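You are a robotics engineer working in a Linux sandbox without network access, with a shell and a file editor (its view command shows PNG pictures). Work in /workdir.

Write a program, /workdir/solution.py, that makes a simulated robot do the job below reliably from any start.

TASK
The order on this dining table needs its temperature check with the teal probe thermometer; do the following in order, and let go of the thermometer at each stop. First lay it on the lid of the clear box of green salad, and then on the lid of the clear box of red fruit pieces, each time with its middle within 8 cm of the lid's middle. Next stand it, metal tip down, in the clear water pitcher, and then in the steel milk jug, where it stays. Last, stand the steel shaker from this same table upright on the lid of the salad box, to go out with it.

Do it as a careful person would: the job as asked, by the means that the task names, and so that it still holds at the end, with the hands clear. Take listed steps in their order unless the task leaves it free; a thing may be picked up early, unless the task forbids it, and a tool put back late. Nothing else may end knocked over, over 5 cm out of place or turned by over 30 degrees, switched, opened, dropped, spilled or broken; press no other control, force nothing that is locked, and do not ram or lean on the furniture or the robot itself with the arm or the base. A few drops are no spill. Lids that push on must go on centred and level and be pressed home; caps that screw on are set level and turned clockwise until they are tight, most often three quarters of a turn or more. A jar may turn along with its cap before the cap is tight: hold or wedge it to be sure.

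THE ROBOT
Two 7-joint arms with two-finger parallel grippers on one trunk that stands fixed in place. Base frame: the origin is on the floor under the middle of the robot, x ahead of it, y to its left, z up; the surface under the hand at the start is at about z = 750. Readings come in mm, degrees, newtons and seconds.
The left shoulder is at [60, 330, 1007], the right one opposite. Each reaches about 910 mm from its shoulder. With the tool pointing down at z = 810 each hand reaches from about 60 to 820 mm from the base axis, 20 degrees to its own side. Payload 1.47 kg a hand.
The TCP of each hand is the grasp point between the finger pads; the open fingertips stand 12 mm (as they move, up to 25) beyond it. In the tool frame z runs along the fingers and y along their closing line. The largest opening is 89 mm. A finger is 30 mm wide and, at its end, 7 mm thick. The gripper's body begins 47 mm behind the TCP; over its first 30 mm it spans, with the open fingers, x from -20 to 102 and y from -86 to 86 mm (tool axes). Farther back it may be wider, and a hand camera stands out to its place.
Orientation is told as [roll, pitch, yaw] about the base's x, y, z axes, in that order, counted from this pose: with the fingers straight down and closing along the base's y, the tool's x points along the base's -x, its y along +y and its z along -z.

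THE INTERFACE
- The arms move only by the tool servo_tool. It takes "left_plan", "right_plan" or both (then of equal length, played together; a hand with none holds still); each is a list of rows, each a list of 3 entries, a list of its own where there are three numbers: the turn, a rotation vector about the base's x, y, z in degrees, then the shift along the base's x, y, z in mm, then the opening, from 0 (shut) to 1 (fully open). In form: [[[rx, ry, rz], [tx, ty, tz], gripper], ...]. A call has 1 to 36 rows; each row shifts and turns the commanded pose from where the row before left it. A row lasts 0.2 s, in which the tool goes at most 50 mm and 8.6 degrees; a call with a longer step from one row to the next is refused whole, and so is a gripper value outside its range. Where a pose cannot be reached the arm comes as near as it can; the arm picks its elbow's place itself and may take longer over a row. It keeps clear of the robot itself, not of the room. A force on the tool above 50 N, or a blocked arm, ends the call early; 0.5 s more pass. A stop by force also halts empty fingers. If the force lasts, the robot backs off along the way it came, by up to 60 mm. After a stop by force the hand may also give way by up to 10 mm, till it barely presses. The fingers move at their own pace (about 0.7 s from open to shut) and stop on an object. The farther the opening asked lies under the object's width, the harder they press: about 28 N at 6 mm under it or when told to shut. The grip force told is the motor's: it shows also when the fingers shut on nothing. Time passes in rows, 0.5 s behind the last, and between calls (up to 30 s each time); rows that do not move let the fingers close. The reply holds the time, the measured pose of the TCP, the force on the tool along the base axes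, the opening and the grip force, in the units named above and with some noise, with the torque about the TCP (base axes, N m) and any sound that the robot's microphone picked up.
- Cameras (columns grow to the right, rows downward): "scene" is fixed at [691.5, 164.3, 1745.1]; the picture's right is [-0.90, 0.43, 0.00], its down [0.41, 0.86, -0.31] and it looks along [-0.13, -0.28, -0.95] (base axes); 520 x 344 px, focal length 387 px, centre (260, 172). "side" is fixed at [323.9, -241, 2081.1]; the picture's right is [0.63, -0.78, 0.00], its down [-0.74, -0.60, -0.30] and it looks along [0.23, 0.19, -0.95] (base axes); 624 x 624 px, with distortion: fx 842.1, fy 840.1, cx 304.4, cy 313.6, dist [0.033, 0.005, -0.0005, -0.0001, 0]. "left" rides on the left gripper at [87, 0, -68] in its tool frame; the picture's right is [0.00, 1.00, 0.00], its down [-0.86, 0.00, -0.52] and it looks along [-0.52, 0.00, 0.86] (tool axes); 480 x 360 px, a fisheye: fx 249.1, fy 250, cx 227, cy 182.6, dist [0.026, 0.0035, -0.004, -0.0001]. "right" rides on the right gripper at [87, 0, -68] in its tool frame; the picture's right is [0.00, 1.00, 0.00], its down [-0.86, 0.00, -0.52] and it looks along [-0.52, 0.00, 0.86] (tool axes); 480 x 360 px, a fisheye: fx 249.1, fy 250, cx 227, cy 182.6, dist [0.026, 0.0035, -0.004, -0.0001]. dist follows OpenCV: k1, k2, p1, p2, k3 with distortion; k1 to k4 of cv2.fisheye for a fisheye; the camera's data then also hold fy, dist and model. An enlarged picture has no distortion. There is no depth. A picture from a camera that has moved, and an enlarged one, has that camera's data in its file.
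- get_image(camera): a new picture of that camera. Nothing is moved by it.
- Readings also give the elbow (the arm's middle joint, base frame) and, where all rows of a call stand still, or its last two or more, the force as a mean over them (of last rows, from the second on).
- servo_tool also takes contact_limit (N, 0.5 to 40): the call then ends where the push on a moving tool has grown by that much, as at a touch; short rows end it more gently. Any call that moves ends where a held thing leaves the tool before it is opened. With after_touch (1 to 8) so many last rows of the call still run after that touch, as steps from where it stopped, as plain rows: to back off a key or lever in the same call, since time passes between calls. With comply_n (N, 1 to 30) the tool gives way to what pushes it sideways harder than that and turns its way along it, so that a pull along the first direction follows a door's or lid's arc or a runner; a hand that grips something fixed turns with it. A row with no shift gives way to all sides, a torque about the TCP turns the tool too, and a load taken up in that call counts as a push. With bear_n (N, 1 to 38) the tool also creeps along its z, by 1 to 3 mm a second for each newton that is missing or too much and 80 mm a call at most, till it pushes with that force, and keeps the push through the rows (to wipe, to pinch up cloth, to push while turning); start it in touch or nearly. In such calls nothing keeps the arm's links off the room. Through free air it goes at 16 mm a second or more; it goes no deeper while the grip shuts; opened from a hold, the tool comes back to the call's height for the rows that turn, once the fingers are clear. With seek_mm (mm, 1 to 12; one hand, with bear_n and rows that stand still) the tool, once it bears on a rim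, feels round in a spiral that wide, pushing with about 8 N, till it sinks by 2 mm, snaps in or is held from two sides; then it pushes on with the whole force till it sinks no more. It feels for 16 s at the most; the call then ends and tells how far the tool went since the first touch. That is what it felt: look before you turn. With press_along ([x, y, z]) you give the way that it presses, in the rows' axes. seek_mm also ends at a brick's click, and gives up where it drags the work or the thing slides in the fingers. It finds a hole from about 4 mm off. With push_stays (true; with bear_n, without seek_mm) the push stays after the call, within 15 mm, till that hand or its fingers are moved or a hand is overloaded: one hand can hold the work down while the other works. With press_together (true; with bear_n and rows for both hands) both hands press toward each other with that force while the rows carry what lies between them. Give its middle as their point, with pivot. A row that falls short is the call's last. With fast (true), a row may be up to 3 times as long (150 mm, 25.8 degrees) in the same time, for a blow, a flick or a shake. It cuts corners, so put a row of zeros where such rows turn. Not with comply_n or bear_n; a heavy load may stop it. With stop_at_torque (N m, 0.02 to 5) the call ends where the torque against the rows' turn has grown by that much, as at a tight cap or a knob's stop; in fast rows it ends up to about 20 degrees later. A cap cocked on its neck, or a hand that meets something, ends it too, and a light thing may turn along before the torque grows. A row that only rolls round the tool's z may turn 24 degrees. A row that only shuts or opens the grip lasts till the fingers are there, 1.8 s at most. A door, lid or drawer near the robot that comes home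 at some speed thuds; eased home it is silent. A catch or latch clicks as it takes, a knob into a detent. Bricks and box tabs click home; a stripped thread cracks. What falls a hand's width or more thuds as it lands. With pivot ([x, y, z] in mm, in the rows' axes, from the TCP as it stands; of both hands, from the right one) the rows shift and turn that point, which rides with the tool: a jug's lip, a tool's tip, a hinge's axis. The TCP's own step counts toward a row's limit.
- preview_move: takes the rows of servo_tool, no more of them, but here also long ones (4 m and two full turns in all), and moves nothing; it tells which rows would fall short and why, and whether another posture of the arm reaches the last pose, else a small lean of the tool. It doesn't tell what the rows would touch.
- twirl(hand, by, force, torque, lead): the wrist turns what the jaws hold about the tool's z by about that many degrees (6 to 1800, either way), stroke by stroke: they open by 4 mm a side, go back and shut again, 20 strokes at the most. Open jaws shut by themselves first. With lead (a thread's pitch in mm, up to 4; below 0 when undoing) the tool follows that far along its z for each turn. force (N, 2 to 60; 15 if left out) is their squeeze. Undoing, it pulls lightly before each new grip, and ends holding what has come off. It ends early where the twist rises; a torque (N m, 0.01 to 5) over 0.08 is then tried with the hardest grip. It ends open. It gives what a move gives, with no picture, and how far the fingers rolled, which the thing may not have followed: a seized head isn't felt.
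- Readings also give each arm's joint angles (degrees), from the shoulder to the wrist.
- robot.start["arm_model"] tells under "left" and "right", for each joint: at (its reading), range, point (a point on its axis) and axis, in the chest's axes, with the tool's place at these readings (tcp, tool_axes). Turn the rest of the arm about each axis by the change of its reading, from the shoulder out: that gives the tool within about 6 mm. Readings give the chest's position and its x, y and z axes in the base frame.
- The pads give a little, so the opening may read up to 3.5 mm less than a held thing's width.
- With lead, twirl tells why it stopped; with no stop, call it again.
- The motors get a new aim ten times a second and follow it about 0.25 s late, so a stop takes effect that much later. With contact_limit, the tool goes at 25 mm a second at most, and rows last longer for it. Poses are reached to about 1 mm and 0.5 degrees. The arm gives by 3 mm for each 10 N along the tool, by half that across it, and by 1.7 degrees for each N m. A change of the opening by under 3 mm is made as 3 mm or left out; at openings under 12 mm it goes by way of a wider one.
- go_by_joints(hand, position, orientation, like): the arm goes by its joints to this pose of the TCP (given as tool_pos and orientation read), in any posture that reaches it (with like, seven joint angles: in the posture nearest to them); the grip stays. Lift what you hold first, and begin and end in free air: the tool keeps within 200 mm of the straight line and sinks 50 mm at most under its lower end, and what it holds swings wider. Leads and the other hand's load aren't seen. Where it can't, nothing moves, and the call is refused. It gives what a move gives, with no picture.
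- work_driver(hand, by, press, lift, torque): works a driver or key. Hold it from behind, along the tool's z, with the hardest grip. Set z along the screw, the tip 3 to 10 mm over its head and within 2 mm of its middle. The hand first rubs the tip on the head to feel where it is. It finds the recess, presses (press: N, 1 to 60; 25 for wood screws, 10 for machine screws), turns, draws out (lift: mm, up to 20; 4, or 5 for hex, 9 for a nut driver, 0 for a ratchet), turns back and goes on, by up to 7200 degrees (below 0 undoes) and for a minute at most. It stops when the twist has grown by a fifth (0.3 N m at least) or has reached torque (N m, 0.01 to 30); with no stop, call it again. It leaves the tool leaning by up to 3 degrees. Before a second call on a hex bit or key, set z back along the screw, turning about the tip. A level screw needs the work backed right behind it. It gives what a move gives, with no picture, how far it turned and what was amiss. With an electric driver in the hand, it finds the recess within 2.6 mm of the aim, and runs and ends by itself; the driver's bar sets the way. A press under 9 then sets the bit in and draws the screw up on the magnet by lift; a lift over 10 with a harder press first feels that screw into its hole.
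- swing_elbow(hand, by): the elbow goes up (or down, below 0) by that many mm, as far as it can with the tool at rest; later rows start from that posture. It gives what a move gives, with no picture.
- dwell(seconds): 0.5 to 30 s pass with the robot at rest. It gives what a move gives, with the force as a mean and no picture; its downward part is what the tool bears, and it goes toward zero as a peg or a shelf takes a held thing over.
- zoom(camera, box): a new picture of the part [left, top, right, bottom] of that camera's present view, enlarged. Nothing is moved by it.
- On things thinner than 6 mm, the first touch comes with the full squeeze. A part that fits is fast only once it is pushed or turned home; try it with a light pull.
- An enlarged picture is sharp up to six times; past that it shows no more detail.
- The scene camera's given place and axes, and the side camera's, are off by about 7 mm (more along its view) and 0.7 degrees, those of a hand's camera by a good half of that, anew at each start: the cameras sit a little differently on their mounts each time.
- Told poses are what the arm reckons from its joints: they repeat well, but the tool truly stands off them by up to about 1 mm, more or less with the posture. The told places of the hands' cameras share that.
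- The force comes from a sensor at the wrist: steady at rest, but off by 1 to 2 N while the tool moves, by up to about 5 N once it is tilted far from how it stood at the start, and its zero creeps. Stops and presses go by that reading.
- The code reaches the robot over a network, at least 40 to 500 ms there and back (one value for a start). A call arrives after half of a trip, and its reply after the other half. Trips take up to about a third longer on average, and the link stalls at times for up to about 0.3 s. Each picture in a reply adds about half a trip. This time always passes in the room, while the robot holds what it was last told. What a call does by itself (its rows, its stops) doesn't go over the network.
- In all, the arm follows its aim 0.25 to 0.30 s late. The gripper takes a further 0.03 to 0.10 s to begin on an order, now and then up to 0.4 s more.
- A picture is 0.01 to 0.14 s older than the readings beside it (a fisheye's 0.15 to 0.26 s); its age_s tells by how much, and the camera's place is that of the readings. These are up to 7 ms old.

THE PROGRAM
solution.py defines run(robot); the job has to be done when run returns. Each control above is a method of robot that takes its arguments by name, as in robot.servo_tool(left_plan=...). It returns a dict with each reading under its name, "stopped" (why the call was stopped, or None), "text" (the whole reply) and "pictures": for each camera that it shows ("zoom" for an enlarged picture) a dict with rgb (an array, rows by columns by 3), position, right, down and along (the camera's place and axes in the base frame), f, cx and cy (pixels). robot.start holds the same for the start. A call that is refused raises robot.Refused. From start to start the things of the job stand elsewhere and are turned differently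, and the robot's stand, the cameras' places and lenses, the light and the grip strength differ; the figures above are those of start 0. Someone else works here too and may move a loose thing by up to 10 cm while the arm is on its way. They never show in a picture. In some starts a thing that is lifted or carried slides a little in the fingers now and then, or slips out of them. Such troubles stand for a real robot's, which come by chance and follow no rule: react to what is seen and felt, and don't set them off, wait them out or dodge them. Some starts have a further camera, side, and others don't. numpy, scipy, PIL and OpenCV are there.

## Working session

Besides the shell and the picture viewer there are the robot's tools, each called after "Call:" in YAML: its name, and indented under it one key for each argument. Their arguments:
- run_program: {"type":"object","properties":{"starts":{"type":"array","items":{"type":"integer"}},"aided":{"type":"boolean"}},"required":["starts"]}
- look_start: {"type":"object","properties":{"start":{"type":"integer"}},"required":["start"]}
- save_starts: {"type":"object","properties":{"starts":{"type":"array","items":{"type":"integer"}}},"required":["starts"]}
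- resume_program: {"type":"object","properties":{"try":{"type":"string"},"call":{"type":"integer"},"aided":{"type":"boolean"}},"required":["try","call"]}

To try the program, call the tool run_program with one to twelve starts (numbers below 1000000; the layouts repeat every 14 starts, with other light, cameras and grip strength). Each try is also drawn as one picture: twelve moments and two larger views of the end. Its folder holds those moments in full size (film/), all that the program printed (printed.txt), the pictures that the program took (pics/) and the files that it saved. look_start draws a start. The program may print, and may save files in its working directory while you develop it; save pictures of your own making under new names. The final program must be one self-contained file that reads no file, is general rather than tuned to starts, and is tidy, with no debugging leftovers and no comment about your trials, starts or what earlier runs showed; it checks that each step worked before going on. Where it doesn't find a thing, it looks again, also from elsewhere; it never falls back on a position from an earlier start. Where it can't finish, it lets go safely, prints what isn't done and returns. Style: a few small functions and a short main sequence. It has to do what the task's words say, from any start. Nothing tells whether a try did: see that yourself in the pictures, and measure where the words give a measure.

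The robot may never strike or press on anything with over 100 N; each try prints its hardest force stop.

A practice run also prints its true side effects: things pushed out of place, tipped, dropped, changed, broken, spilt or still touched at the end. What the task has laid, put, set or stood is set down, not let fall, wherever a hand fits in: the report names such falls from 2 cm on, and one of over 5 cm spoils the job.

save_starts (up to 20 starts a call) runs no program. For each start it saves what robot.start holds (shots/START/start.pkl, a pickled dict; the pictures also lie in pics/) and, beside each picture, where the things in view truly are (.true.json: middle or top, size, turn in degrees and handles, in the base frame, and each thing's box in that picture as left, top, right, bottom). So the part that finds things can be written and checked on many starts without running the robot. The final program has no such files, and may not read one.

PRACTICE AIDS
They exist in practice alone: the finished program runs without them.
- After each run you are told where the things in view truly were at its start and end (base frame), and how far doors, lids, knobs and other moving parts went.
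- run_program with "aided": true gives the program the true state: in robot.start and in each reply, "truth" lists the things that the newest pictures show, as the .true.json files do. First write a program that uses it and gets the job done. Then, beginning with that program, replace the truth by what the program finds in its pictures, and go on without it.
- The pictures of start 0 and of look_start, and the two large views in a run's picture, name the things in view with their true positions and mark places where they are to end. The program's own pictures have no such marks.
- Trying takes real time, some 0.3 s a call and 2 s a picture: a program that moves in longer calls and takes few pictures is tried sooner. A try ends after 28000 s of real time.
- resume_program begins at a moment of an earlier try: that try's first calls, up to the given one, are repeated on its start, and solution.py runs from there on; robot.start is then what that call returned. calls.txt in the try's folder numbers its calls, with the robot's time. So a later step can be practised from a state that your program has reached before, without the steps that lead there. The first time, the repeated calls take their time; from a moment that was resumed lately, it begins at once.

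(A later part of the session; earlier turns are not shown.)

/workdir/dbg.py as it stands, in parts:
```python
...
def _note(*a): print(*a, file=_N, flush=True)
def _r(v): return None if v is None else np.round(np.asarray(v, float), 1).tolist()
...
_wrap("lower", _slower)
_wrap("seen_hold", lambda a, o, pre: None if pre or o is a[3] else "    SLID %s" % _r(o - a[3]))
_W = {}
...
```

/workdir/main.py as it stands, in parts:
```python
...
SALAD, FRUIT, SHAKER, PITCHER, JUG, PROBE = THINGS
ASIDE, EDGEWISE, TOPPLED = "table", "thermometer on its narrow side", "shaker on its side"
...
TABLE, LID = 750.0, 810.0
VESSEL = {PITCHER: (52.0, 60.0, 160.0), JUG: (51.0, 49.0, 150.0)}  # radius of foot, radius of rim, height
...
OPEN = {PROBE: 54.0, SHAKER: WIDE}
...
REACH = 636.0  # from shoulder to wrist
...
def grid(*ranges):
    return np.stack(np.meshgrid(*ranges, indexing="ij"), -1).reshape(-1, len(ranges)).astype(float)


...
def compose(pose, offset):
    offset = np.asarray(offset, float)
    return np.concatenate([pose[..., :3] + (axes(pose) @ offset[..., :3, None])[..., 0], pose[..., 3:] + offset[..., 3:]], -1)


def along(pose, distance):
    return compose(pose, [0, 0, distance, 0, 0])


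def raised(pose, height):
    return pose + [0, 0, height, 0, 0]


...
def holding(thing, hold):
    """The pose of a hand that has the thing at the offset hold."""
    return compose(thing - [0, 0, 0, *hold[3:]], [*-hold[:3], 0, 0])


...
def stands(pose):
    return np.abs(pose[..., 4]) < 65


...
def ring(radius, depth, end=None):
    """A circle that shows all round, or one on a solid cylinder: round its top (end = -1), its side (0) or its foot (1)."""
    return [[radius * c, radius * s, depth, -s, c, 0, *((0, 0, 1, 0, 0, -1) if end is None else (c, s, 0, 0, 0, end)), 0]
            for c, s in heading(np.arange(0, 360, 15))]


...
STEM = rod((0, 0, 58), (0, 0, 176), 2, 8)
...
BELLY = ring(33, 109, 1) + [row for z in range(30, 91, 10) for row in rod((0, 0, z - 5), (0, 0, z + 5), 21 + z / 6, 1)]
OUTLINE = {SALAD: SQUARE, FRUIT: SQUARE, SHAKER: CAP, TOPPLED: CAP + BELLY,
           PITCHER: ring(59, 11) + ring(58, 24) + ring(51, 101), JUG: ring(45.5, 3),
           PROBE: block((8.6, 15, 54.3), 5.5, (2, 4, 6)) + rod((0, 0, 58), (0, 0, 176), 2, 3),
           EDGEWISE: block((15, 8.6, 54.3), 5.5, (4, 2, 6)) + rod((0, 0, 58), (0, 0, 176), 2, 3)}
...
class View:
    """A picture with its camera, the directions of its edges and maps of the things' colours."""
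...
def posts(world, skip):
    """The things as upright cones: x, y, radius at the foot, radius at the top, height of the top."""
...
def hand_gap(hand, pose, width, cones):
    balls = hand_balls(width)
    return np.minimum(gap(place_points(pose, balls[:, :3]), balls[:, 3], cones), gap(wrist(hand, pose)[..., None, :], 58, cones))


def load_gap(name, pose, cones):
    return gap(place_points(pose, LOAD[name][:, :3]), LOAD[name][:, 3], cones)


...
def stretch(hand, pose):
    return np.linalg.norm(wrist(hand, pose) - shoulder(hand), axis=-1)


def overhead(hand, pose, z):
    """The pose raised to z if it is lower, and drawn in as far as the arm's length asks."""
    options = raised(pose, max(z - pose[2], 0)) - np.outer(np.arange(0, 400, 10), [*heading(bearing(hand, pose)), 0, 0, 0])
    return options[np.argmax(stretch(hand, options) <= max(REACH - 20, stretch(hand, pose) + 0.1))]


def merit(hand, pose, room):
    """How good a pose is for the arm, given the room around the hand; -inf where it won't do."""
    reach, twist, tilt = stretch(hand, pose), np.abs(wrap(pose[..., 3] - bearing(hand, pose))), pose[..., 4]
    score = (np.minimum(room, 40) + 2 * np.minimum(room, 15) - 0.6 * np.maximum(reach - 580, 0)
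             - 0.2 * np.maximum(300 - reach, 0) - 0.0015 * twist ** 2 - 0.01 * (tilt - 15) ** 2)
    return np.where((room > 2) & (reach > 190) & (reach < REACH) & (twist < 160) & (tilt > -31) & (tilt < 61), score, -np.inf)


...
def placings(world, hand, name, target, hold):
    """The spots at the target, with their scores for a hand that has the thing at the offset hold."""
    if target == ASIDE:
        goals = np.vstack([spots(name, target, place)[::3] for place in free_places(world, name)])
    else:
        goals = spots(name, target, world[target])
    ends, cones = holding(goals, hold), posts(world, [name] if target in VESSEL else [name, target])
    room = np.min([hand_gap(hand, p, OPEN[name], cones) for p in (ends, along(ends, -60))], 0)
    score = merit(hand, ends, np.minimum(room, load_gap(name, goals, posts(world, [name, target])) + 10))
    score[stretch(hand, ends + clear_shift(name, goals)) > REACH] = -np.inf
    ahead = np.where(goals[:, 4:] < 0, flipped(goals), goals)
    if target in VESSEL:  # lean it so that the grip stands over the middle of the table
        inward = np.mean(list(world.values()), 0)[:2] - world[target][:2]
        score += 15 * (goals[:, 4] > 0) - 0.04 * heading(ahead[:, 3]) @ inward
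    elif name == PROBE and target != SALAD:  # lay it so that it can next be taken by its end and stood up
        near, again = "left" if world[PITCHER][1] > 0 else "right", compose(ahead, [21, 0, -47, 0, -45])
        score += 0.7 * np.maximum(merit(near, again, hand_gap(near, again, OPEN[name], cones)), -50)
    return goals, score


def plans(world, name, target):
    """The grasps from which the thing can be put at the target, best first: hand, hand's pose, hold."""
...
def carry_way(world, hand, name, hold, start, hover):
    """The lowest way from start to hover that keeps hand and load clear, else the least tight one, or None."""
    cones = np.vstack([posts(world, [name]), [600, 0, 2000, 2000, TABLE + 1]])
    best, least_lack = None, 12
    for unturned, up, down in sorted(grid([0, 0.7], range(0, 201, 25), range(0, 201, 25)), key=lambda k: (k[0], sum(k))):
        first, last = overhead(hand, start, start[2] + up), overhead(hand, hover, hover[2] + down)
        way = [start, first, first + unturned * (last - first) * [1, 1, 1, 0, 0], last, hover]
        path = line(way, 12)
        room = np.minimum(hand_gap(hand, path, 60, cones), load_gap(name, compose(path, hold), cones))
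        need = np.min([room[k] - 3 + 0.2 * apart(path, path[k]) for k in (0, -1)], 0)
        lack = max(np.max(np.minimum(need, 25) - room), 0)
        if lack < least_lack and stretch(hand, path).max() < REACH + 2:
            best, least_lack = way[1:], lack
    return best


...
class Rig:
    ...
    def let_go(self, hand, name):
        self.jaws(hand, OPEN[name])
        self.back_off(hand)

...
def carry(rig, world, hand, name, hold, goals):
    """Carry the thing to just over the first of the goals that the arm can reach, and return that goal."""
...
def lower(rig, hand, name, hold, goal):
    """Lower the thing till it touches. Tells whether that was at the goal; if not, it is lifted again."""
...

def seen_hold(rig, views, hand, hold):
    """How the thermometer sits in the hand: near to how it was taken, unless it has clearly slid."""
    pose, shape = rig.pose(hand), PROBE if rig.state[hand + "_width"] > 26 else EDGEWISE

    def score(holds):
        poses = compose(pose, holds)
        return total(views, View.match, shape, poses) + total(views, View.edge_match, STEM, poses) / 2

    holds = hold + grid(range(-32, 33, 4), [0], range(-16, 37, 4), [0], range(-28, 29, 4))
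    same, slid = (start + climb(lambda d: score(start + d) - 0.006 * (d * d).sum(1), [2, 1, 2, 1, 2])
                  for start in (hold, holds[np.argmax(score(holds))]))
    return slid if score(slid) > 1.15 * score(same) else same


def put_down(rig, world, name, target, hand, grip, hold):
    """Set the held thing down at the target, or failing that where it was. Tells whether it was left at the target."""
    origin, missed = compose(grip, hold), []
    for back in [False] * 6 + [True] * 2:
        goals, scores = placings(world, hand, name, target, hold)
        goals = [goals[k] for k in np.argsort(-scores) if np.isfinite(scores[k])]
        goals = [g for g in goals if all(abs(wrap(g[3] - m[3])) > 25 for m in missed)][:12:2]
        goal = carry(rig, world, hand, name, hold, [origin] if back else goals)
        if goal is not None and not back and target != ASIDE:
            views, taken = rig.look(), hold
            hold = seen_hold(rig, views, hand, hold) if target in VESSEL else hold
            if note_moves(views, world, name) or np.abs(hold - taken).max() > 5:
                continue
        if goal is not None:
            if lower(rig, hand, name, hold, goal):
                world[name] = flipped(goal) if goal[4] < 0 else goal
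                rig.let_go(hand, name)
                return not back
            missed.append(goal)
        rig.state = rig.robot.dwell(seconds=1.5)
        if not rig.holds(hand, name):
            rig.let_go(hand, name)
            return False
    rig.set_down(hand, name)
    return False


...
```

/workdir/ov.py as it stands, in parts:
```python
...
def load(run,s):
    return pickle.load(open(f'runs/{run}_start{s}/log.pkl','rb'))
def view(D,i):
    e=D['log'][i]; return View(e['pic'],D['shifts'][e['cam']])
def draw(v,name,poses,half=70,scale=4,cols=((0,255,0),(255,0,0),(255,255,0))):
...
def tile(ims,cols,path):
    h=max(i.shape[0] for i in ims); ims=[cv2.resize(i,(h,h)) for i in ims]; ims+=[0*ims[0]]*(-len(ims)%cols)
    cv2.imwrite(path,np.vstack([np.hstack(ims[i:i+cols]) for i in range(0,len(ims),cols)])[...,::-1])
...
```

```bash
cd /workdir && python3 - <<'E'
s = open('main.py').read()
def rep(a, b, n=1):
    global s
    assert s.count(a) == n, (s.count(a), a)
    s = s.replace(a, b)
rep('''    for unturned, up, down in sorted(grid([0, 0.7], range(0, 201, 25), range(0, 201, 25)), key=lambda k: (k[0], sum(k))):
        first, last = overhead(hand, start, start[2] + up), overhead(hand, hover, hover[2] + down)
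        way = [start, first, first + unturned * (last - first) * [1, 1, 1, 0, 0], last, hover]
''', '''    for turn_late, up, down in sorted(np.ndindex(2, 9, 9), key=lambda k: (k[0], sum(k))):
        first, last = overhead(hand, start, start[2] + 25 * up), overhead(hand, hover, hover[2] + 25 * down)
        way = [start, first] + [np.array([*last[:3], *first[3:]])] * turn_late + [last, hover]
''')
rep('''        score += 0.7 * np.maximum(merit(near, again, hand_gap(near, again, OPEN[name], cones)), -50)
''', '''        score += 0.7 * np.maximum(merit(near, again, hand_gap(near, again, OPEN[name], cones)), -50)
    elif target == ASIDE:  # stand the shaker up, or lay it so that it can be stood up next
        again = goals - [0, 0, 0, 0, 30]
        score += np.where(stands(goals), 100, np.maximum(merit(hand, again, hand_gap(hand, again, OPEN[name], cones)), -50))
''')
open('main.py','w').write(s)
E
cat main.py dbg.py > solution.py; echo 'STEPS = STEPS[4:]' >> solution.py
```

```text
(no output)
```

Call:
resume_program:
  try: "021_start74"
  call: 132
  aided: true

```text
start 74: the program ran to its end; ended at 1274 s after 404 calls; force stops 0; side effects: shaker tipped; picture: runs/025_start74/film.png
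truly, at the start (base frame, mm): probe thermometer middle [378.0, -152.0, 760.0], turned -111.0 degrees; salad box middle [676.0, 75.0, 780.0], turned -155.0 degrees; fruit box middle [534.0, 20.0, 780.0], turned 88.0 degrees; water pitcher top [540.0, -300.0, 754.0], turned -100.0 degrees; oregano shaker middle [440.0, 230.0, 815.0], turned 0.0 degrees; water pitcher middle [540.0, -329.0, 830.0], turned 0.0 degrees; milk jug middle [750.0, -171.0, 825.0], turned 65.0 degrees
truly, at the end (base frame, mm): probe thermometer middle [715.0, -158.0, 859.0], turned -177.0 degrees; salad box middle [675.0, 73.0, 780.0], turned -156.0 degrees; fruit box middle [533.0, 18.0, 780.0], turned 88.0 degrees; water pitcher top [540.0, -300.0, 754.0], turned -101.0 degrees; milk jug top [724.0, -159.0, 754.0], turned -55.0 degrees; oregano shaker middle [511.0, 143.0, 815.0], turned 8.0 degrees; water pitcher middle [539.0, -329.0, 830.0], turned -1.0 degrees
Stopped: the shaker doesn't stay at the salad box. Not done: shaker to the salad box
```

```bash
cd /workdir && grep -vE "find (salad|fruit|water|milk|therm)" runs/025_start74/notes.txt | cut -c1-170 | uniq -w 22 | head -64
```

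```text
    find shaker [0, 2, 4, 1, 3, 5] [742.9, -207.7, 859.0, 0.0, 0.0] ev [0.5, 0.39, 0.03, 0.0, 0.0, 0.0] err [-146.1, -425.7, 31.0, 0.0, -93.0] BAD (0.9s)
shaker -> salad box: None t=356 (0.3s)
shaker -> table: None t=356 (0.3s)
    find shaker [7, 9, 11, 8, 10, 12] [848.6, 199.2, 782.0, 22.3, 90.0] ev [0.0, 0.93, 1.11, 0.68, 0.78, 0.68] err [-40.4, -18.8, -46.0, 0.0, -3.0] BAD (3.6s)
shaker -> salad box: ('left', [848.6, 199.2, 782.0, -157.7, -30.0], [0.0, 0.0, 0.0, 0.0, -60.0]) t=426 (13.0s)
    find shaker [14, 15, 16] [846.8, 201.6, 782.0, 23.2, 90.0] ev [1.3, 0.6, 0.08] err [-42.2, -16.4, -46.0, 0.0, -3.0] BAD (1.7s)
    still True [17] (0.1s)
  pick True width 63.5 (42.7s)
  carry [677.2, 70.6, 919.0, 340.0, 0.0] width 63.1 (27.0s)
  lower True off [0.6, 0.4, 2.6, 0.2, 0.1] (16.0s)
    find shaker [21, 22, 23] None (1.8s)
    find shaker [24, 26, 28, 25, 27, 29] [512.3, 149.0, 859.0, 0.0, 0.0] ev [0.3, 0.05, 0.19, 0.58, 0.0, 0.04] err [1.3, 6.0, 0.0, 0.0, -180.0] BAD (0.8s)
  placed False (0.0s)
shaker -> salad box: ('left', [511.9, 149.0, 861.0, -15.0, 10.0], [-0.0, -0.0, 2.0, 0.0, -10.0]) t=530 (16.8s)
    find shaker [31, 32, 33] None (1.8s)
  pick False width 88.9 (16.5s)
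    find shaker [34, 35, 36] None (1.8s)
    find shaker [37, 39, 41, 38, 40, 42] [514.5, 148.5, 859.0, 0.0, 0.0] ev [0.26, 0.05, 0.15, 0.55, 0.0, 0.04] err [3.5, 5.5, 0.0, 0.0, -180.0] BAD (0.9s)
shaker -> salad box: ('left', [513.8, 148.6, 860.9, -15.0, 20.0], [-0.0, 0.0, 2.0, 0.0, -20.0]) t=594 (17.0s)
    find shaker [44, 45, 46] [517.5, 143.9, 859.0, 0.0, 0.0] ev [0.42, 0.04, 0.69] err [6.5, 0.9, 0.0, 0.0, -180.0] BAD (0.4s)
    still False [47] (0.0s)
  pick False width 88.9 (41.2s)
    find shaker [48, 49, 50] [517.1, 142.1, 859.0, 0.0, 0.0] ev [0.42, 0.04, 0.76] err [6.1, -0.9, 0.0, 0.0, -180.0] BAD (0.4s)
    find shaker [51, 53, 55, 52, 54, 56] [513.0, 148.9, 859.0, 0.0, 0.0] ev [0.31, 0.05, 0.17, 0.55, 0.0, 0.01] err [2.0, 5.9, 0.0, 0.0, -180.0] BAD (0.9s)
shaker -> salad box: ('left', [512.7, 149.0, 861.0, -30.0, 10.0], [-0.0, 0.0, 2.0, 0.0, -10.0]) t=668 (18.4s)
    find shaker [58, 59, 60] None (1.8s)
  pick False width 88.9 (16.1s)
    find shaker [61, 62, 63] None (1.9s)
    find shaker [64, 66, 68, 65, 67, 69] [512.2, 149.2, 859.0, 0.0, 0.0] ev [0.29, 0.08, 0.18, 0.59, 0.0, 0.03] err [1.2, 6.2, 0.0, 0.0, -180.0] BAD (0.9s)
shaker -> salad box: ('left', [511.6, 149.5, 860.9, -30.0, 20.0], [-0.0, -0.0, 2.0, 0.0, -20.0]) t=733 (18.3s)
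    find shaker [71, 72, 73] [517.5, 143.4, 859.0, 0.0, 0.0] ev [0.45, 0.03, 0.83] err [6.5, 0.4, 0.0, 0.0, -180.0] BAD (0.3s)
    still False [74] (0.0s)
  pick False width 88.9 (42.4s)
    find shaker [75, 76, 77] [516.5, 140.9, 859.0, 0.0, 0.0] ev [0.43, 0.03, 0.76] err [5.5, -2.1, 0.0, 0.0, -180.0] BAD (0.4s)
shaker -> salad box: ('left', [516.2, 141.1, 861.0, -45.0, 10.0], [-0.0, 0.0, 2.0, 0.0, -10.0]) t=752 (6.5s)
    find shaker [78, 79, 80] None (1.9s)
  pick False width 88.9 (14.0s)
    find shaker [81, 82, 83] None (1.8s)
    find shaker [84, 86, 88, 85, 87, 89] [507.0, 149.6, 859.0, 0.0, 0.0] ev [0.36, 0.07, 0.14, 0.51, 0.0, 0.01] err [-4.0, 6.6, 0.0, 0.0, -180.0] BAD (0.9s)
shaker -> salad box: ('left', [506.7, 149.6, 861.0, 0.0, 10.0], [0.0, 0.0, 2.0, 0.0, -10.0]) t=822 (17.0s)
    find shaker [91, 92, 93] None (1.8s)
  pick False width 88.9 (16.7s)
    find shaker [94, 95, 96] None (1.9s)
    find shaker [97, 99, 101, 98, 100, 102] [511.5, 149.3, 859.0, 0.0, 0.0] ev [0.27, 0.06, 0.19, 0.58, 0.0, 0.01] err [0.5, 6.3, 0.0, 0.0, -180.0] BAD (0.9s)
    find shaker [104, 106, 108, 105, 107, 109] [509.7, 148.8, 859.0, 0.0, 0.0] ev [0.28, 0.1, 0.17, 0.55, 0.0, 0.0] err [-1.3, 5.8, 0.0, 0.0, -180.0] BAD (0.9s)
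shaker -> salad box: ('left', [509.0, 148.8, 860.9, 0.0, 20.0], [-0.0, 0.0, 2.0, 0.0, -20.0]) t=929 (18.2s)
    find shaker [111, 112, 113] None (1.8s)
  pick False width 88.9 (16.9s)
    find shaker [114, 115, 116] None (1.8s)
    find shaker [117, 119, 121, 118, 120, 122] [507.0, 149.6, 859.0, 0.0, 0.0] ev [0.38, 0.1, 0.16, 0.5, 0.0, 0.02] err [-4.0, 6.6, 0.0, 0.0, -180.0] BAD (0.9s)
shaker -> salad box: ('left', [506.7, 149.9, 861.0, -45.0, 10.0], [0.0, -0.0, 2.0, 0.0, -10.0]) t=994 (16.4s)
    find shaker [124, 125, 126] [512.1, 148.7, 859.0, 0.0, 0.0] ev [0.8, 0.05, 0.25] err [1.1, 5.7, 0.0, 0.0, -180.0] BAD (0.3s)
    still False [127] (0.0s)
  pick False width 88.9 (41.0s)
    find shaker [128, 129, 130] [505.5, 142.5, 859.0, 0.0, 0.0] ev [0.8, 0.05, 0.26] err [-5.5, -0.5, 0.0, 0.0, -180.0] BAD (0.4s)
shaker -> salad box: ('left', [505.0, 143.0, 860.9, -45.0, 20.0], [-0.0, -0.0, 2.0, 0.0, -20.0]) t=1014 (6.7s)
    find shaker [131, 132, 133] [510.6, 148.6, 859.0, 0.0, 0.0] ev [0.65, 0.05, 0.87] err [-0.4, 5.6, 0.0, 0.0, -180.0] BAD (0.4s)
    still False [134] (0.0s)
  pick False width 88.9 (39.1s)
    find shaker [135, 136, 137] [512.0, 148.6, 859.0, 0.0, 0.0] ev [0.62, 0.05, 0.76] err [1.0, 5.6, 0.0, 0.0, -180.0] BAD (0.4s)
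shaker -> salad box: ('left', [511.7, 148.5, 861.0, 15.0, 10.0], [-0.0, 0.0, 2.0, 0.0, -10.0]) t=1050 (24.5s)
    find shaker [138, 139, 140] None (1.8s)
  pick False width 88.9 (16.9s)
    find shaker [141, 142, 143] None (1.8s)
```

View /workdir/runs/025_start74/film.png

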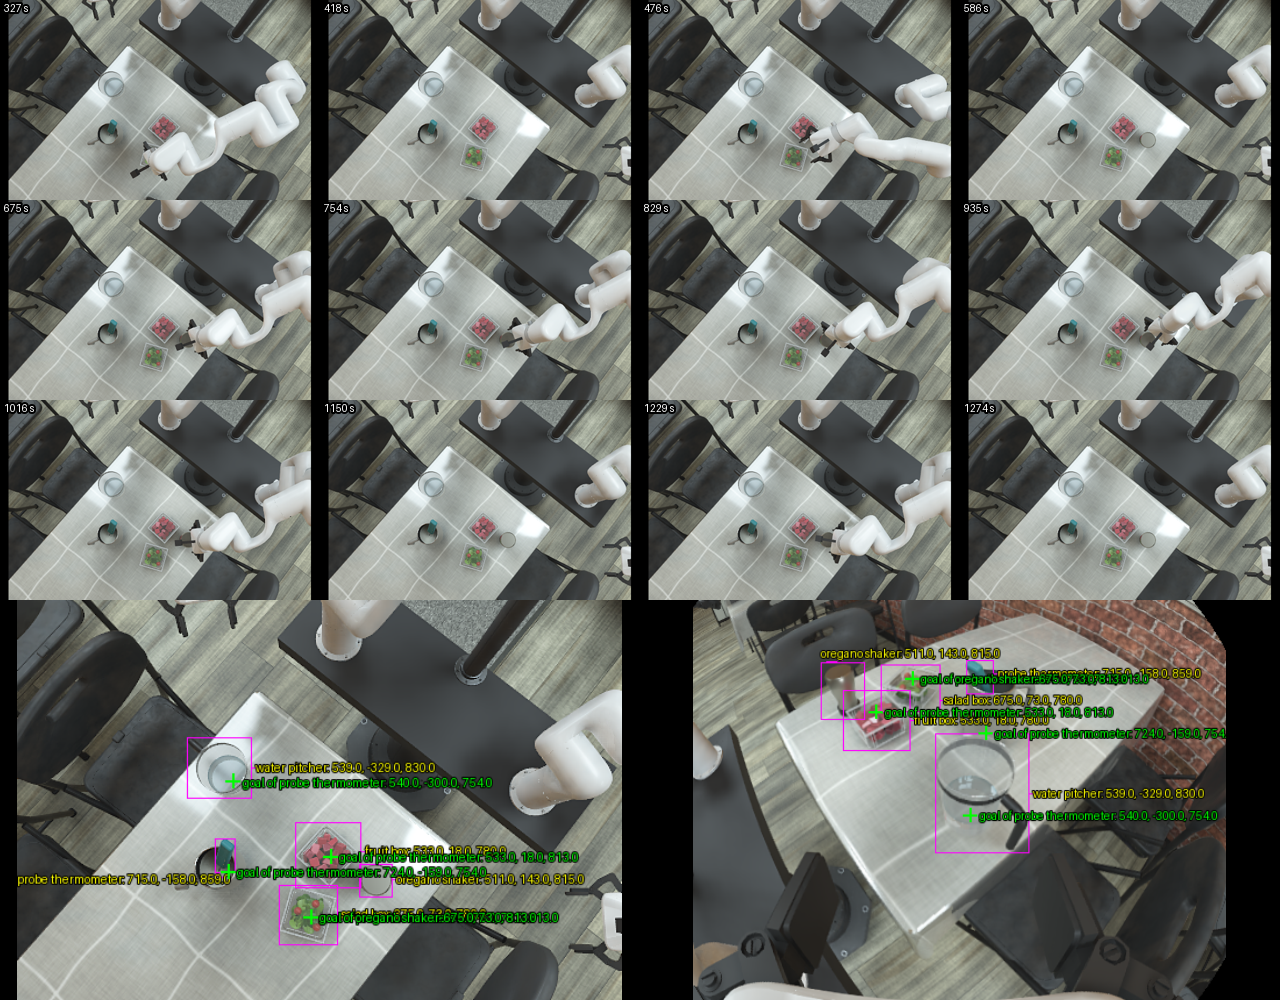

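```bash
cd /workdir && python3 - <<'E'
from ov import *
D=load('025',74); ims=[]
for i in range(17,24):
    e=D['log'][i]; print(i,e['cam'],e['poses']['left'].round(1),[t for t in e['truth'] if 'shaker' in t['name']])
for i in (18,19,20):
    e=D['log'][i]; p=compose(e['poses']['left'],[0,0,0,0,-60]); v=view(D,i)
    OUTLINE['T']=ring(30.6, -14, -1) + ring(29.5, 6, 1)+BELLY
    ims.append(draw(v,'T',[p],*((160,1) if i==18 else (50,4))))
tile(ims,3,'v/ov.png')
E
sed -n 36,60p runs/025_start74/calls.txt
```

```text
17 left [ 846.8  202.   781.7 -156.8  -30.1] [{'name': 'oregano shaker', 'centre': [889.0, 218.0, 784.0], 'size': [74.0, 74.0, 130.0], 'yaw': -73.0, 'tilt': 93, 'foot_top_z': [729.0, 839.0]}]
18 left [678.   71.3 963.5 -19.9  60. ] [{'name': 'oregano shaker', 'centre': [701.0, 65.0, 925.0], 'size': [74.0, 74.0, 130.0], 'yaw': 115.0, 'tilt': 33, 'foot_top_z': [842.0, 1008.0]}]
19 right [678.   71.3 963.5 -19.9  60. ] [{'name': 'oregano shaker', 'centre': [701.0, 65.0, 925.0], 'size': [74.0, 74.0, 130.0], 'yaw': 115.0, 'tilt': 33, 'foot_top_z': [842.0, 1008.0]}]
20 scene [678.   71.3 963.5 -19.9  60. ] [{'name': 'oregano shaker', 'centre': [701.0, 65.0, 925.0], 'size': [74.0, 74.0, 130.0], 'yaw': 115.0, 'tilt': 33, 'foot_top_z': [842.0, 1008.0]}]
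21 left [605.2  97.2 965.9 -20.   59.7] [{'name': 'oregano shaker', 'centre': [511.0, 143.0, 815.0], 'size': [74.0, 74.0, 130.0], 'yaw': 8.0, 'tilt': 180, 'foot_top_z': [750.0, 880.0]}]
22 right [605.2  97.2 965.9 -20.   59.7] [{'name': 'oregano shaker', 'centre': [511.0, 143.0, 815.0], 'size': [74.0, 74.0, 130.0], 'yaw': 8.0, 'tilt': 180, 'foot_top_z': [750.0, 880.0]}]
23 scene [605.2  97.2 965.9 -20.   59.7] [{'name': 'oregano shaker', 'centre': [511.0, 143.0, 815.0], 'size': [74.0, 74.0, 130.0], 'yaw': 8.0, 'tilt': 180, 'foot_top_z': [750.0, 880.0]}]
36 97.0 s servo_tool
37 98.4 s servo_tool
38 103.0 s servo_tool
39 103.4 s get_image
40 104.2 s get_image
41 104.9 s get_image
42 114.7 s preview_move
43 116.0 s servo_tool
44 117.2 s servo_tool
45 117.7 s get_image
46 118.4 s get_image
47 119.1 s get_image
48 130.1 s servo_tool
49 130.6 s get_image
50 133.0 s servo_tool
51 134.8 s servo_tool
52 135.4 s preview_move
53 138.7 s servo_tool
54 139.3 s get_image
55 140.0 s get_image
56 140.7 s get_image
57 145.4 s servo_tool
58 148.5 s servo_tool
59 149.8 s servo_tool
60 154.5 s servo_tool
```

View /workdir/v/ov.png

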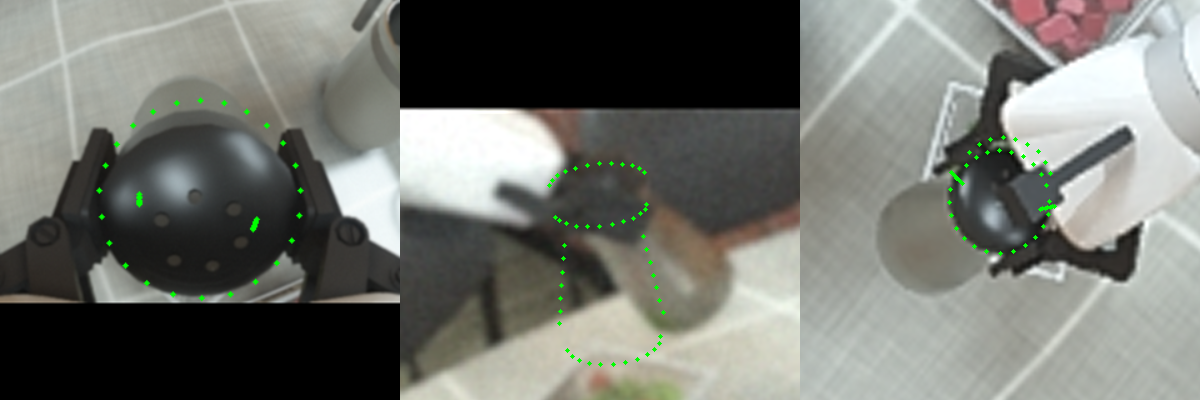

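```bash
cd /workdir && python3 - <<'E'
s = open('main.py').read()
def rep(a, b, n=1):
    global s
    assert s.count(a) == n, (s.count(a), a)
    s = s.replace(a, b)
rep('''def seen_hold(rig, views, hand, hold):
    """How the thermometer sits in the hand: near to how it was taken, unless it has clearly slid."""
    pose, shape = rig.pose(hand), PROBE if rig.state[hand + "_width"] > 26 else EDGEWISE
''', '''def seen_hold(rig, views, hand, name, hold):
    """How the thing sits in the hand: near to how it was taken, unless it has clearly slid."""
    pose, shape = rig.pose(hand), name if rig.state[hand + "_width"] > 26 else EDGEWISE
    tail, swing = (STEM, 28) if name == PROBE else (BELLY, 60)
''')
rep('View.edge_match, STEM, poses) / 2', 'View.edge_match, tail, poses) / 2')
rep('range(-28, 29, 4))', 'range(-swing, swing + 1, 4))')
rep('''seen_hold(rig, views, hand, hold) if target in VESSEL else hold''', '''seen_hold(rig, views, hand, name, hold) if stands(goal) else hold''')
rep('''if goal is not None and not back and target != ASIDE:''', '''if goal is not None and not back:''')
open('main.py','w').write(s)
d=open('dbg.py').read()
d=d.replace('''None if pre or o is a[3] else "    SLID %s" % _r(o - a[3])''','''None if pre or np.abs(o - a[4]).max() <= 5 else "    SLID %s" % _r(o - a[4])''')
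open('dbg.py','w').write(d)
E
cat > ev10.py <<'E'
import pickle, numpy as np, sys, glob, types, time
from main import *
for f in sorted(glob.glob('runs/0[12]*/log.pkl'))[int(sys.argv[1])::2]:
    D = pickle.load(open(f,'rb'))
    if 'calls' not in D or 'shifts' not in D: continue
    L, S = D['log'], D['shifts']
    for c in D['calls']:
        if c['f'] != 'hover' or c['name'] != SHAKER or not stands(c['goal']): continue
        es = [L[i] for i in c['ids']]; pose, hold = c['pose'], c['hold']
        if SHAKER not in es[-1].get('true', {}) or np.abs(es[-1]['poses'][c['hand']] - pose).max() > 3: continue
        T = es[-1]['true'][SHAKER]
        views = [View(e['pic'], S[e['cam']]) for e in es]; t=time.time()
        h = seen_hold(types.SimpleNamespace(pose=lambda h: pose, state={c['hand']+'_width':63}), views, c['hand'], SHAKER, hold)
        p = compose(pose,h)
        print(f[5:-8], 'd', (h-hold).round(1), 'tilt', p[4].round(1), 'true', T[4], 'centre err', (along(p,44)-raised(T,-44))[:3].round(1), round(time.time()-t,1), flush=True)
E
export OMP_NUM_THREADS=1 OPENBLAS_NUM_THREADS=1; python3 ev10.py 0 & python3 ev10.py 1; wait
```

```text
010_start20 d [ 0.9  0.8 -0.8 -0.4  1. ] tilt 1.0 true 0.0 centre err [ 1.4 -0.8  1.9] 0.7
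010_start11 d [ 1.  -0.2 -1.1 -1.7  0.5] tilt -0.0 true 1.0 centre err [1.4 1.1 0.8] 0.7
010_start23 d [-1.1  0.7  2.5 -0.6  2.1] tilt 2.0 true 0.0 centre err [2.2 0.9 1.7] 0.7
010_start24 d [ 2.5  0.7 -2.2 -0.1  1.4] tilt 1.2 true 0.0 centre err [2.4 1.7 2.5] 0.7
010_start25 d [ 1.9 -1.6 -1.6  1.1  2.1] tilt 2.3 true 0.0 centre err [3.5 0.8 1.5] 0.7
010_start26 d [ 1.4 -0.7 -1.2 -0.1  1.2] tilt 1.3 true 0.0 centre err [3.3 0.4 2.1] 0.7
010_start27 d [ 1.5  0.9 -0.3 -0.9  0.3] tilt 0.5 true 3.0 centre err [ 3.4 -0.8  1.9] 0.7
010_start28 d [-7.8 -0.3  9.2  0.3 -5.7] tilt -5.8 true 0.0 centre err [-3.6  1.7  2.1] 0.7
010_start29 d [ 0.5 -0.8  0.3  0.3  1.4] tilt 1.4 true 0.0 centre err [ 2.2 -0.5  0.7] 0.7
010_start30 d [ 2.3  0.7 -0.7 -3.3  1.3] tilt 1.4 true 0.0 centre err [1.7 1.7 1.9] 0.7
011_start22 d [-0.1 -0.  -3.4  2.8  1. ] tilt 0.7 true 1.0 centre err [1.8 1.4 2.1] 0.7
011_start31 d [ 0.9 -1.3 -0.8  0.5 -0.8] tilt -0.5 true 0.0 centre err [1.9 0.3 1.1] 0.7
011_start32 d [ 1.2 -1.  -0.8 -0.6  0.7] tilt 1.2 true 1.0 centre err [1.8 0.3 0.2] 0.7
011_start33 d [ 1.3  0.6  3.3  0.5 -0.6] tilt -0.5 true 0.0 centre err [1.4 1.  1.7] 0.7
011_start34 d [ 1.2  0.8  0.2 -0.6  2. ] tilt 2.1 true 0.0 centre err [ 2.  -0.1  1.3] 0.7
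011_start35 d [ 0.8  0.7 -0.7  1.7  1.6] tilt 1.6 true 1.0 centre err [ 2.2 -0.3  1. ] 0.7
011_start36 d [-0.7  0.8 -0.4 -1.5  0.5] tilt 0.6 true 0.0 centre err [ 0.6 -0.7  0.3] 0.7
011_start37 d [0.  0.8 0.1 0.1 1.9] tilt 1.9 true 0.0 centre err [1.6 0.7 1.6] 0.7
011_start38 d [ 1.9  0.8  0.2  1.2 -3.2] tilt -3.1 true 0.0 centre err [-1.  -2.   1.1] 0.7
011_start39 d [ 2.  -0.8 -1.7  1.7 -1. ] tilt -0.9 true 0.0 centre err [0.3 0.2 0.8] 0.7
011_start40 d [ 1.7 -0.5 -0.5  1.7  2.9] tilt 3.2 true 1.0 centre err [ 3.2 -0.1  1.6] 0.7
014_start57 d [ 0.9 -0.5  0.9  3.   1.6] tilt 2.0 true 0.0 centre err [ 2.2 -0.6  1.2] 0.7
013_start54 d [-1.1 -2.7  0.4 -1.8  0.3] tilt 0.3 true 0.0 centre err [1.3 3.4 0.1] 0.7
014_start59 d [ 2.  -0.9 -0.8  0.6  1.2] tilt 1.2 true 1.0 centre err [ 2.  -0.8  2.7] 0.7
014_start55 d [ 1.2  0.2  0.2 -0.9 -0.5] tilt -0.6 true 0.0 centre err [ 0.1 -0.4  1.7] 0.7
014_start61 d [ 2.7  0.4 -0.8  0.7  0.9] tilt 0.5 true 1.0 centre err [2.9 0.2 1.6] 0.7
014_start58 d [ 0.6  0.9 -0.6  1.1  0.3] tilt 0.7 true 1.0 centre err [0.6 0.2 1.2] 0.7
014_start63 d [ 1.   0.5 -0.5  2.   1.7] tilt 1.6 true 0.0 centre err [1.7 0.4 1. ] 0.7
014_start60 d [ 2.  -1.1  0.   2.2 -0.7] tilt -0.3 true 0.0 centre err [0.4 0.9 1.4] 0.7
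014_start65 d [-0.4  0.4 -0.1 -1.2  0.1] tilt 0.2 true 0.0 centre err [1.1 0.  0.6] 0.7
014_start62 d [-3.4  0.5  6.4 -0.6  0.5] tilt 0.7 true 0.0 centre err [ 0.6 -0.5  0.3] 0.7
014_start67 d [ 2.5 -1.  -1.3  1.3 -0.9] tilt -0.9 true 0.0 centre err [1.2 0.7 1. ] 0.7
014_start64 d [ 0.3  0.7 -0.8 -2.4  2.1] tilt 1.9 true 0.0 centre err [2.1 0.4 1.8] 0.7
016_start106 d [ 1.5 -0.3 -1.3  0.4  1.8] tilt 2.0 true 1.0 centre err [ 3.1 -0.8  2.5] 0.7
014_start66 d [ 1.8 -0.2 -2.1 -1.2  1.4] tilt 1.3 true 0.0 centre err [1.6 1.9 3. ] 0.7
021_start68 d [ 0.3 -0.7 -0.2  1.2 -0.6] tilt -0.7 true 0.0 centre err [1.2 1.1 0.9] 0.7
016_start105 d [ 1.1  0.5 -0.7 -0.2 -0.3] tilt 0.1 true 1.0 centre err [ 2.  -1.8  0.9] 0.7
021_start70 d [ 1.6 -0.7  2.4 -3.4 -3. ] tilt -3.1 true 0.0 centre err [-1.   1.5  0.4] 0.7
016_start109 d [ 1.1 -1.  -1.3  0.4 -0.2] tilt -0.1 true 1.0 centre err [ 1.5 -0.8  1.2] 0.7
021_start72 d [ 2.3 -1.  -0.6  0.3  0.7] tilt 0.6 true 0.0 centre err [ 2.8 -0.8  1.4] 0.7
020_start106 d [ 1.6  1.4 -1.4 -1.   2.1] tilt 1.9 true 1.0 centre err [3.4 0.4 2.5] 0.7
021_start69 d [ 2.   0.6 -2.   1.8  1.5] tilt 1.7 true 0.0 centre err [2.7 0.8 1.7] 0.7
021_start71 d [ 1.2 -0.6 -0.7  1.3  0.5] tilt 0.4 true 0.0 centre err [ 0.7  0.9 -0.8] 0.7
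021_start73 d [ 2.3 -1.2 -1.  -1.1  1.1] tilt 1.4 true 0.0 centre err [ 2.6 -0.4  2.3] 0.7
021_start75 d [ 2.9  0.7 -0.2  1.3  0.9] tilt 0.9 true 0.0 centre err [1.8 0.9 1.7] 0.7
025_start74 d [ 1.1 -1.5 -0.2  0.8 34.3] tilt 34.3 true 33.0 centre err [ 1.3 -0.5  3.2] 0.7
```

```bash
cd /workdir && python3 - <<'E'
s = open('main.py').read()
def rep(a, b, n=1):
    global s
    assert s.count(a) == n, (s.count(a), a)
    s = s.replace(a, b)
rep('''    return slid if score(slid) > 1.15 * score(same) else same
''', '''    seen = slid if score(slid) > 1.15 * score(same) else same
    return hold if name == SHAKER and abs(seen[4] - hold[4]) < 8 else seen
''')
open('main.py','w').write(s)
E
cat main.py dbg.py > solution.py; echo 'STEPS = STEPS[4:]' >> solution.py
```

```text
(no output)
```

Call:
resume_program:
  try: "021_start74"
  call: 132
  aided: true

```text
start 74: the program ran to its end; ended at 491 s after 66 calls; force stops 0; side effects: none; picture: runs/026_start74/film.png
truly, at the start (base frame, mm): probe thermometer middle [378.0, -152.0, 760.0], turned -111.0 degrees; salad box middle [676.0, 75.0, 780.0], turned -155.0 degrees; fruit box middle [534.0, 20.0, 780.0], turned 88.0 degrees; water pitcher top [540.0, -300.0, 754.0], turned -100.0 degrees; oregano shaker middle [440.0, 230.0, 815.0], turned 0.0 degrees; water pitcher middle [540.0, -329.0, 830.0], turned 0.0 degrees; milk jug middle [750.0, -171.0, 825.0], turned 65.0 degrees
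truly, at the end (base frame, mm): probe thermometer middle [715.0, -158.0, 859.0], turned -177.0 degrees; salad box middle [673.0, 73.0, 780.0], turned -156.0 degrees; fruit box middle [534.0, 20.0, 780.0], turned 88.0 degrees; oregano shaker middle [672.0, 75.0, 875.0], turned 111.0 degrees; water pitcher middle [539.0, -329.0, 830.0], turned -1.0 degrees
```

```bash
cd /workdir && grep -vE "find (salad|fruit|water|milk|therm)" runs/026_start74/notes.txt | cut -c1-170 | uniq -w 22 | head -40
```

```text
    find shaker [0, 2, 4, 1, 3, 5] [743.0, -208.7, 859.0, 0.0, 0.0] ev [0.49, 0.39, 0.02, 0.0, 0.0, 0.0] err [-146.0, -426.7, 31.0, 0.0, -93.0] BAD (0.9s)
shaker -> salad box: None t=355 (0.3s)
shaker -> table: None t=355 (0.3s)
    find shaker [7, 9, 11, 8, 10, 12] [848.4, 199.1, 782.0, 22.4, 90.0] ev [0.0, 0.92, 1.1, 0.71, 0.77, 0.7] err [-40.6, -18.9, -46.0, 0.0, -3.0] BAD (3.6s)
shaker -> salad box: ('left', [848.4, 199.1, 782.0, -157.6, -30.0], [0.0, 0.0, 0.0, 0.0, -60.0]) t=422 (16.1s)
    find shaker [14, 15, 16] [846.8, 201.8, 782.0, 22.9, 90.0] ev [1.32, 0.6, 0.09] err [-42.2, -16.2, -46.0, 0.0, -3.0] BAD (1.7s)
    still True [17] (0.1s)
  pick True width 63.5 (49.5s)
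  carry [676.7, 72.3, 919.0, 340.0, 0.0] width 63.5 (28.0s)
    SLID [1.1, -1.3, 0.4, 1.3, 37.0] (0.7s)
  carry [676.7, 72.3, 919.0, 340.0, 0.0] width 63.5 (12.0s)
  lower True off [0.9, 0.7, 4.0, 0.1, -0.3] (16.4s)
    find shaker [24, 25, 26] [672.3, 74.9, 919.0, 0.0, 0.0] ev [1.59, 0.11, 0.5] err [0.3, -0.1, 0.0, 0.0, 0.0] (0.4s)
  placed True (0.0s)
    find shaker [27, 28, 29] [674.5, 72.8, 919.0, 0.0, 0.0] ev [0.97, 0.09, 1.27] err [2.5, -2.2, 0.0, 0.0, 0.0] (0.4s)
  placed True (0.0s)
```

```bash
cd /workdir && cp main.py main_v26.py && cat > topple.py <<'E'


# ---- practice only: the shaker is first tipped over on the table
STEPS = STEPS[4:]
_TP = []
_put = put_down
def put_down(rig, world, name, target, hand, grip, hold):
    if _TP: return _put(rig, world, name, target, hand, grip, hold)
    _TP.append(1); rng = np.random.default_rng(int(rig.robot.start["pictures"]["scene"]["rgb"].sum()) % 100000 + 1)
    cones = posts(world, [name]); goals = []
    while len(goals) < 8:
        g = np.array([rng.uniform(380, 800), world[SHAKER][1] - rng.uniform(80, 430), TABLE + 109, rng.uniform(0, 360), rng.choice([-38, 38])]); e = holding(g, hold)
        if load_gap(name, g, cones) > 45 and np.isfinite(merit(hand, e, hand_gap(hand, e, 89, cones) - 15)) and stretch(hand, raised(e, 45)) < REACH: goals.append(g)
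    g = carry(rig, world, hand, name, hold, goals)
    if g is not None: lower(rig, hand, name, hold, g)
    _note("    DROP tilted", _r(g)); rig.let_go(hand, name); rig.robot.dwell(seconds=3)
    return False
E
cat main.py dbg.py topple.py > solution.py
```

```text
(no output)
```

Call:
run_program:
  starts: [76,77,78,79,80,81,82,83]
  aided: true

```text
start 76: the program ran to its end; ended at 258 s after 132 calls; force stops 0; side effects: none; picture: runs/027_start76/film.png
truly, at the start (base frame, mm): probe thermometer middle [410.0, -175.0, 760.0], turned 92.0 degrees; salad box middle [687.0, 56.0, 780.0], turned 117.0 degrees; fruit box middle [375.0, 42.0, 780.0], turned -139.0 degrees; water pitcher top [540.0, -300.0, 754.0], turned -100.0 degrees; oregano shaker middle [440.0, 230.0, 815.0], turned 0.0 degrees; water pitcher middle [540.0, -329.0, 830.0], turned 0.0 degrees; milk jug middle [730.0, -216.0, 825.0], turned -6.0 degrees
truly, at the end (base frame, mm): probe thermometer middle [410.0, -175.0, 760.0], turned 92.0 degrees; salad box middle [687.0, 56.0, 780.0], turned 117.0 degrees; fruit box middle [375.0, 42.0, 780.0], turned -139.0 degrees; water pitcher top [540.0, -300.0, 754.0], turned -100.0 degrees; oregano shaker middle [690.0, 49.0, 875.0], turned -37.0 degrees; water pitcher middle [540.0, -329.0, 830.0], turned 0.0 degrees

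start 77: the program ran to its end; ended at 131 s after 71 calls; force stops 0; side effects: none; picture: runs/027_start77/film.png
truly, at the start (base frame, mm): probe thermometer middle [460.0, -42.0, 760.0], turned -85.0 degrees; salad box middle [661.0, 113.0, 780.0], turned 103.0 degrees; fruit box middle [350.0, 112.0, 780.0], turned -102.0 degrees; oregano shaker middle [390.0, 280.0, 815.0], turned 0.0 degrees; water pitcher middle [490.0, -279.0, 830.0], turned 0.0 degrees; milk jug middle [598.0, -83.0, 825.0], turned 11.0 degrees
truly, at the end (base frame, mm): probe thermometer middle [460.0, -42.0, 760.0], turned -85.0 degrees; salad box middle [661.0, 113.0, 780.0], turned 103.0 degrees; fruit box middle [350.0, 112.0, 780.0], turned -102.0 degrees; oregano shaker middle [665.0, 111.0, 875.0], turned -126.0 degrees; water pitcher middle [490.0, -279.0, 830.0], turned 0.0 degrees

start 78: the program ran to its end; ended at 361 s after 188 calls; force stops 0; side effects: none; picture: runs/027_start78/film.png
truly, at the start (base frame, mm): probe thermometer middle [492.0, -8.0, 760.0], turned 5.0 degrees; salad box middle [587.0, 184.0, 780.0], turned 138.0 degrees; fruit box middle [402.0, 164.0, 780.0], turned 118.0 degrees; water pitcher top [490.0, -200.0, 754.0], turned -100.0 degrees; oregano shaker middle [390.0, 330.0, 815.0], turned 0.0 degrees; water pitcher middle [490.0, -229.0, 830.0], turned 0.0 degrees; milk jug middle [731.0, -11.0, 825.0], turned 120.0 degrees
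truly, at the end (base frame, mm): probe thermometer middle [491.0, -7.0, 760.0], turned -3.0 degrees; salad box middle [599.0, 155.0, 780.0], turned 137.0 degrees; fruit box middle [402.0, 164.0, 780.0], turned 118.0 degrees; oregano shaker middle [596.0, 149.0, 875.0], turned -61.0 degrees; water pitcher middle [489.0, -230.0, 830.0], turned 0.0 degrees

start 79: the program ran to its end; ended at 181 s after 102 calls; force stops 0; side effects: none; picture: runs/027_start79/film.png
truly, at the start (base frame, mm): probe thermometer middle [410.0, -54.0, 760.0], turned 15.0 degrees; salad box middle [631.0, 166.0, 780.0], turned 131.0 degrees; fruit box middle [365.0, 172.0, 780.0], turned 62.0 degrees; water pitcher top [540.0, -200.0, 754.0], turned -100.0 degrees; oregano shaker middle [440.0, 330.0, 815.0], turned 0.0 degrees; water pitcher middle [540.0, -229.0, 830.0], turned 0.0 degrees; milk jug middle [693.0, -65.0, 825.0], turned -11.0 degrees
truly, at the end (base frame, mm): probe thermometer middle [410.0, -54.0, 760.0], turned 15.0 degrees; salad box middle [631.0, 166.0, 780.0], turned 131.0 degrees; fruit box middle [365.0, 172.0, 780.0], turned 62.0 degrees; oregano shaker middle [634.0, 163.0, 875.0], turned 70.0 degrees; water pitcher middle [540.0, -229.0, 830.0], turned 0.0 degrees

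start 80: the program ran to its end; ended at 127 s after 71 calls; force stops 0; side effects: none; picture: runs/027_start80/film.png
truly, at the start (base frame, mm): probe thermometer middle [404.0, -125.0, 760.0], turned 103.0 degrees; salad box middle [563.0, 66.0, 780.0], turned -89.0 degrees; fruit box middle [374.0, 91.0, 780.0], turned 66.0 degrees; water pitcher top [540.0, -300.0, 754.0], turned -100.0 degrees; oregano shaker middle [440.0, 230.0, 815.0], turned 0.0 degrees; water pitcher middle [540.0, -329.0, 830.0], turned 0.0 degrees
truly, at the end (base frame, mm): probe thermometer middle [404.0, -125.0, 760.0], turned 103.0 degrees; salad box middle [563.0, 66.0, 780.0], turned -89.0 degrees; fruit box middle [374.0, 91.0, 780.0], turned 66.0 degrees; oregano shaker middle [566.0, 66.0, 875.0], turned -54.0 degrees; water pitcher middle [540.0, -329.0, 830.0], turned 0.0 degrees

start 81: the program ran to its end; ended at 207 s after 84 calls; force stops 0; side effects: shaker tipped; picture: runs/027_start81/film.png
truly, at the start (base frame, mm): probe thermometer middle [481.0, -76.0, 760.0], turned -180.0 degrees; salad box middle [726.0, 67.0, 780.0], turned -10.0 degrees; fruit box middle [393.0, 81.0, 780.0], turned 125.0 degrees; water pitcher top [540.0, -300.0, 754.0], turned -100.0 degrees; oregano shaker middle [440.0, 230.0, 815.0], turned 0.0 degrees; water pitcher middle [540.0, -329.0, 830.0], turned 0.0 degrees
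truly, at the end (base frame, mm): probe thermometer middle [481.0, -76.0, 760.0], turned -180.0 degrees; salad box middle [726.0, 67.0, 780.0], turned -10.0 degrees; fruit box middle [393.0, 81.0, 780.0], turned 125.0 degrees; water pitcher top [540.0, -300.0, 754.0], turned -100.0 degrees; oregano shaker middle [621.0, 12.0, 784.0], turned 36.0 degrees; water pitcher middle [540.0, -329.0, 830.0], turned 0.0 degrees
Stopped: I can't get hold of the shaker where it is. Not done: shaker to the salad box

start 82: the program ran to its end; ended at 130 s after 69 calls; force stops 0; side effects: none; picture: runs/027_start82/film.png
truly, at the start (base frame, mm): probe thermometer middle [460.0, -138.0, 760.0], turned -76.0 degrees; salad box middle [639.0, 139.0, 780.0], turned 73.0 degrees; fruit box middle [413.0, 53.0, 780.0], turned -173.0 degrees; oregano shaker middle [490.0, 280.0, 815.0], turned 0.0 degrees; water pitcher middle [590.0, -279.0, 830.0], turned 0.0 degrees
truly, at the end (base frame, mm): probe thermometer middle [460.0, -138.0, 760.0], turned -76.0 degrees; salad box middle [639.0, 139.0, 780.0], turned 73.0 degrees; fruit box middle [413.0, 53.0, 780.0], turned -173.0 degrees; water pitcher top [590.0, -250.0, 754.0], turned -100.0 degrees; oregano shaker middle [642.0, 140.0, 875.0], turned -136.0 degrees; water pitcher middle [590.0, -279.0, 830.0], turned 0.0 degrees

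start 83: the program ran to its end; ended at 330 s after 137 calls; force stops 0; side effects: none; picture: runs/027_start83/film.png
truly, at the start (base frame, mm): probe thermometer middle [312.0, -4.0, 760.0], turned -85.0 degrees; salad box middle [603.0, 82.0, 780.0], turned 132.0 degrees; fruit box middle [446.0, 31.0, 780.0], turned -108.0 degrees; water pitcher top [490.0, -300.0, 754.0], turned -100.0 degrees; oregano shaker middle [390.0, 230.0, 815.0], turned 0.0 degrees; water pitcher middle [490.0, -329.0, 830.0], turned 0.0 degrees; milk jug middle [755.0, -101.0, 825.0], turned -5.0 degrees
truly, at the end (base frame, mm): probe thermometer middle [318.0, 0.0, 760.0], turned -77.0 degrees; salad box middle [603.0, 82.0, 780.0], turned 132.0 degrees; fruit box middle [446.0, 31.0, 780.0], turned -108.0 degrees; water pitcher top [490.0, -300.0, 754.0], turned -100.0 degrees; oregano shaker middle [604.0, 71.0, 875.0], turned 91.0 degrees; water pitcher middle [490.0, -329.0, 830.0], turned 0.0 degrees
```

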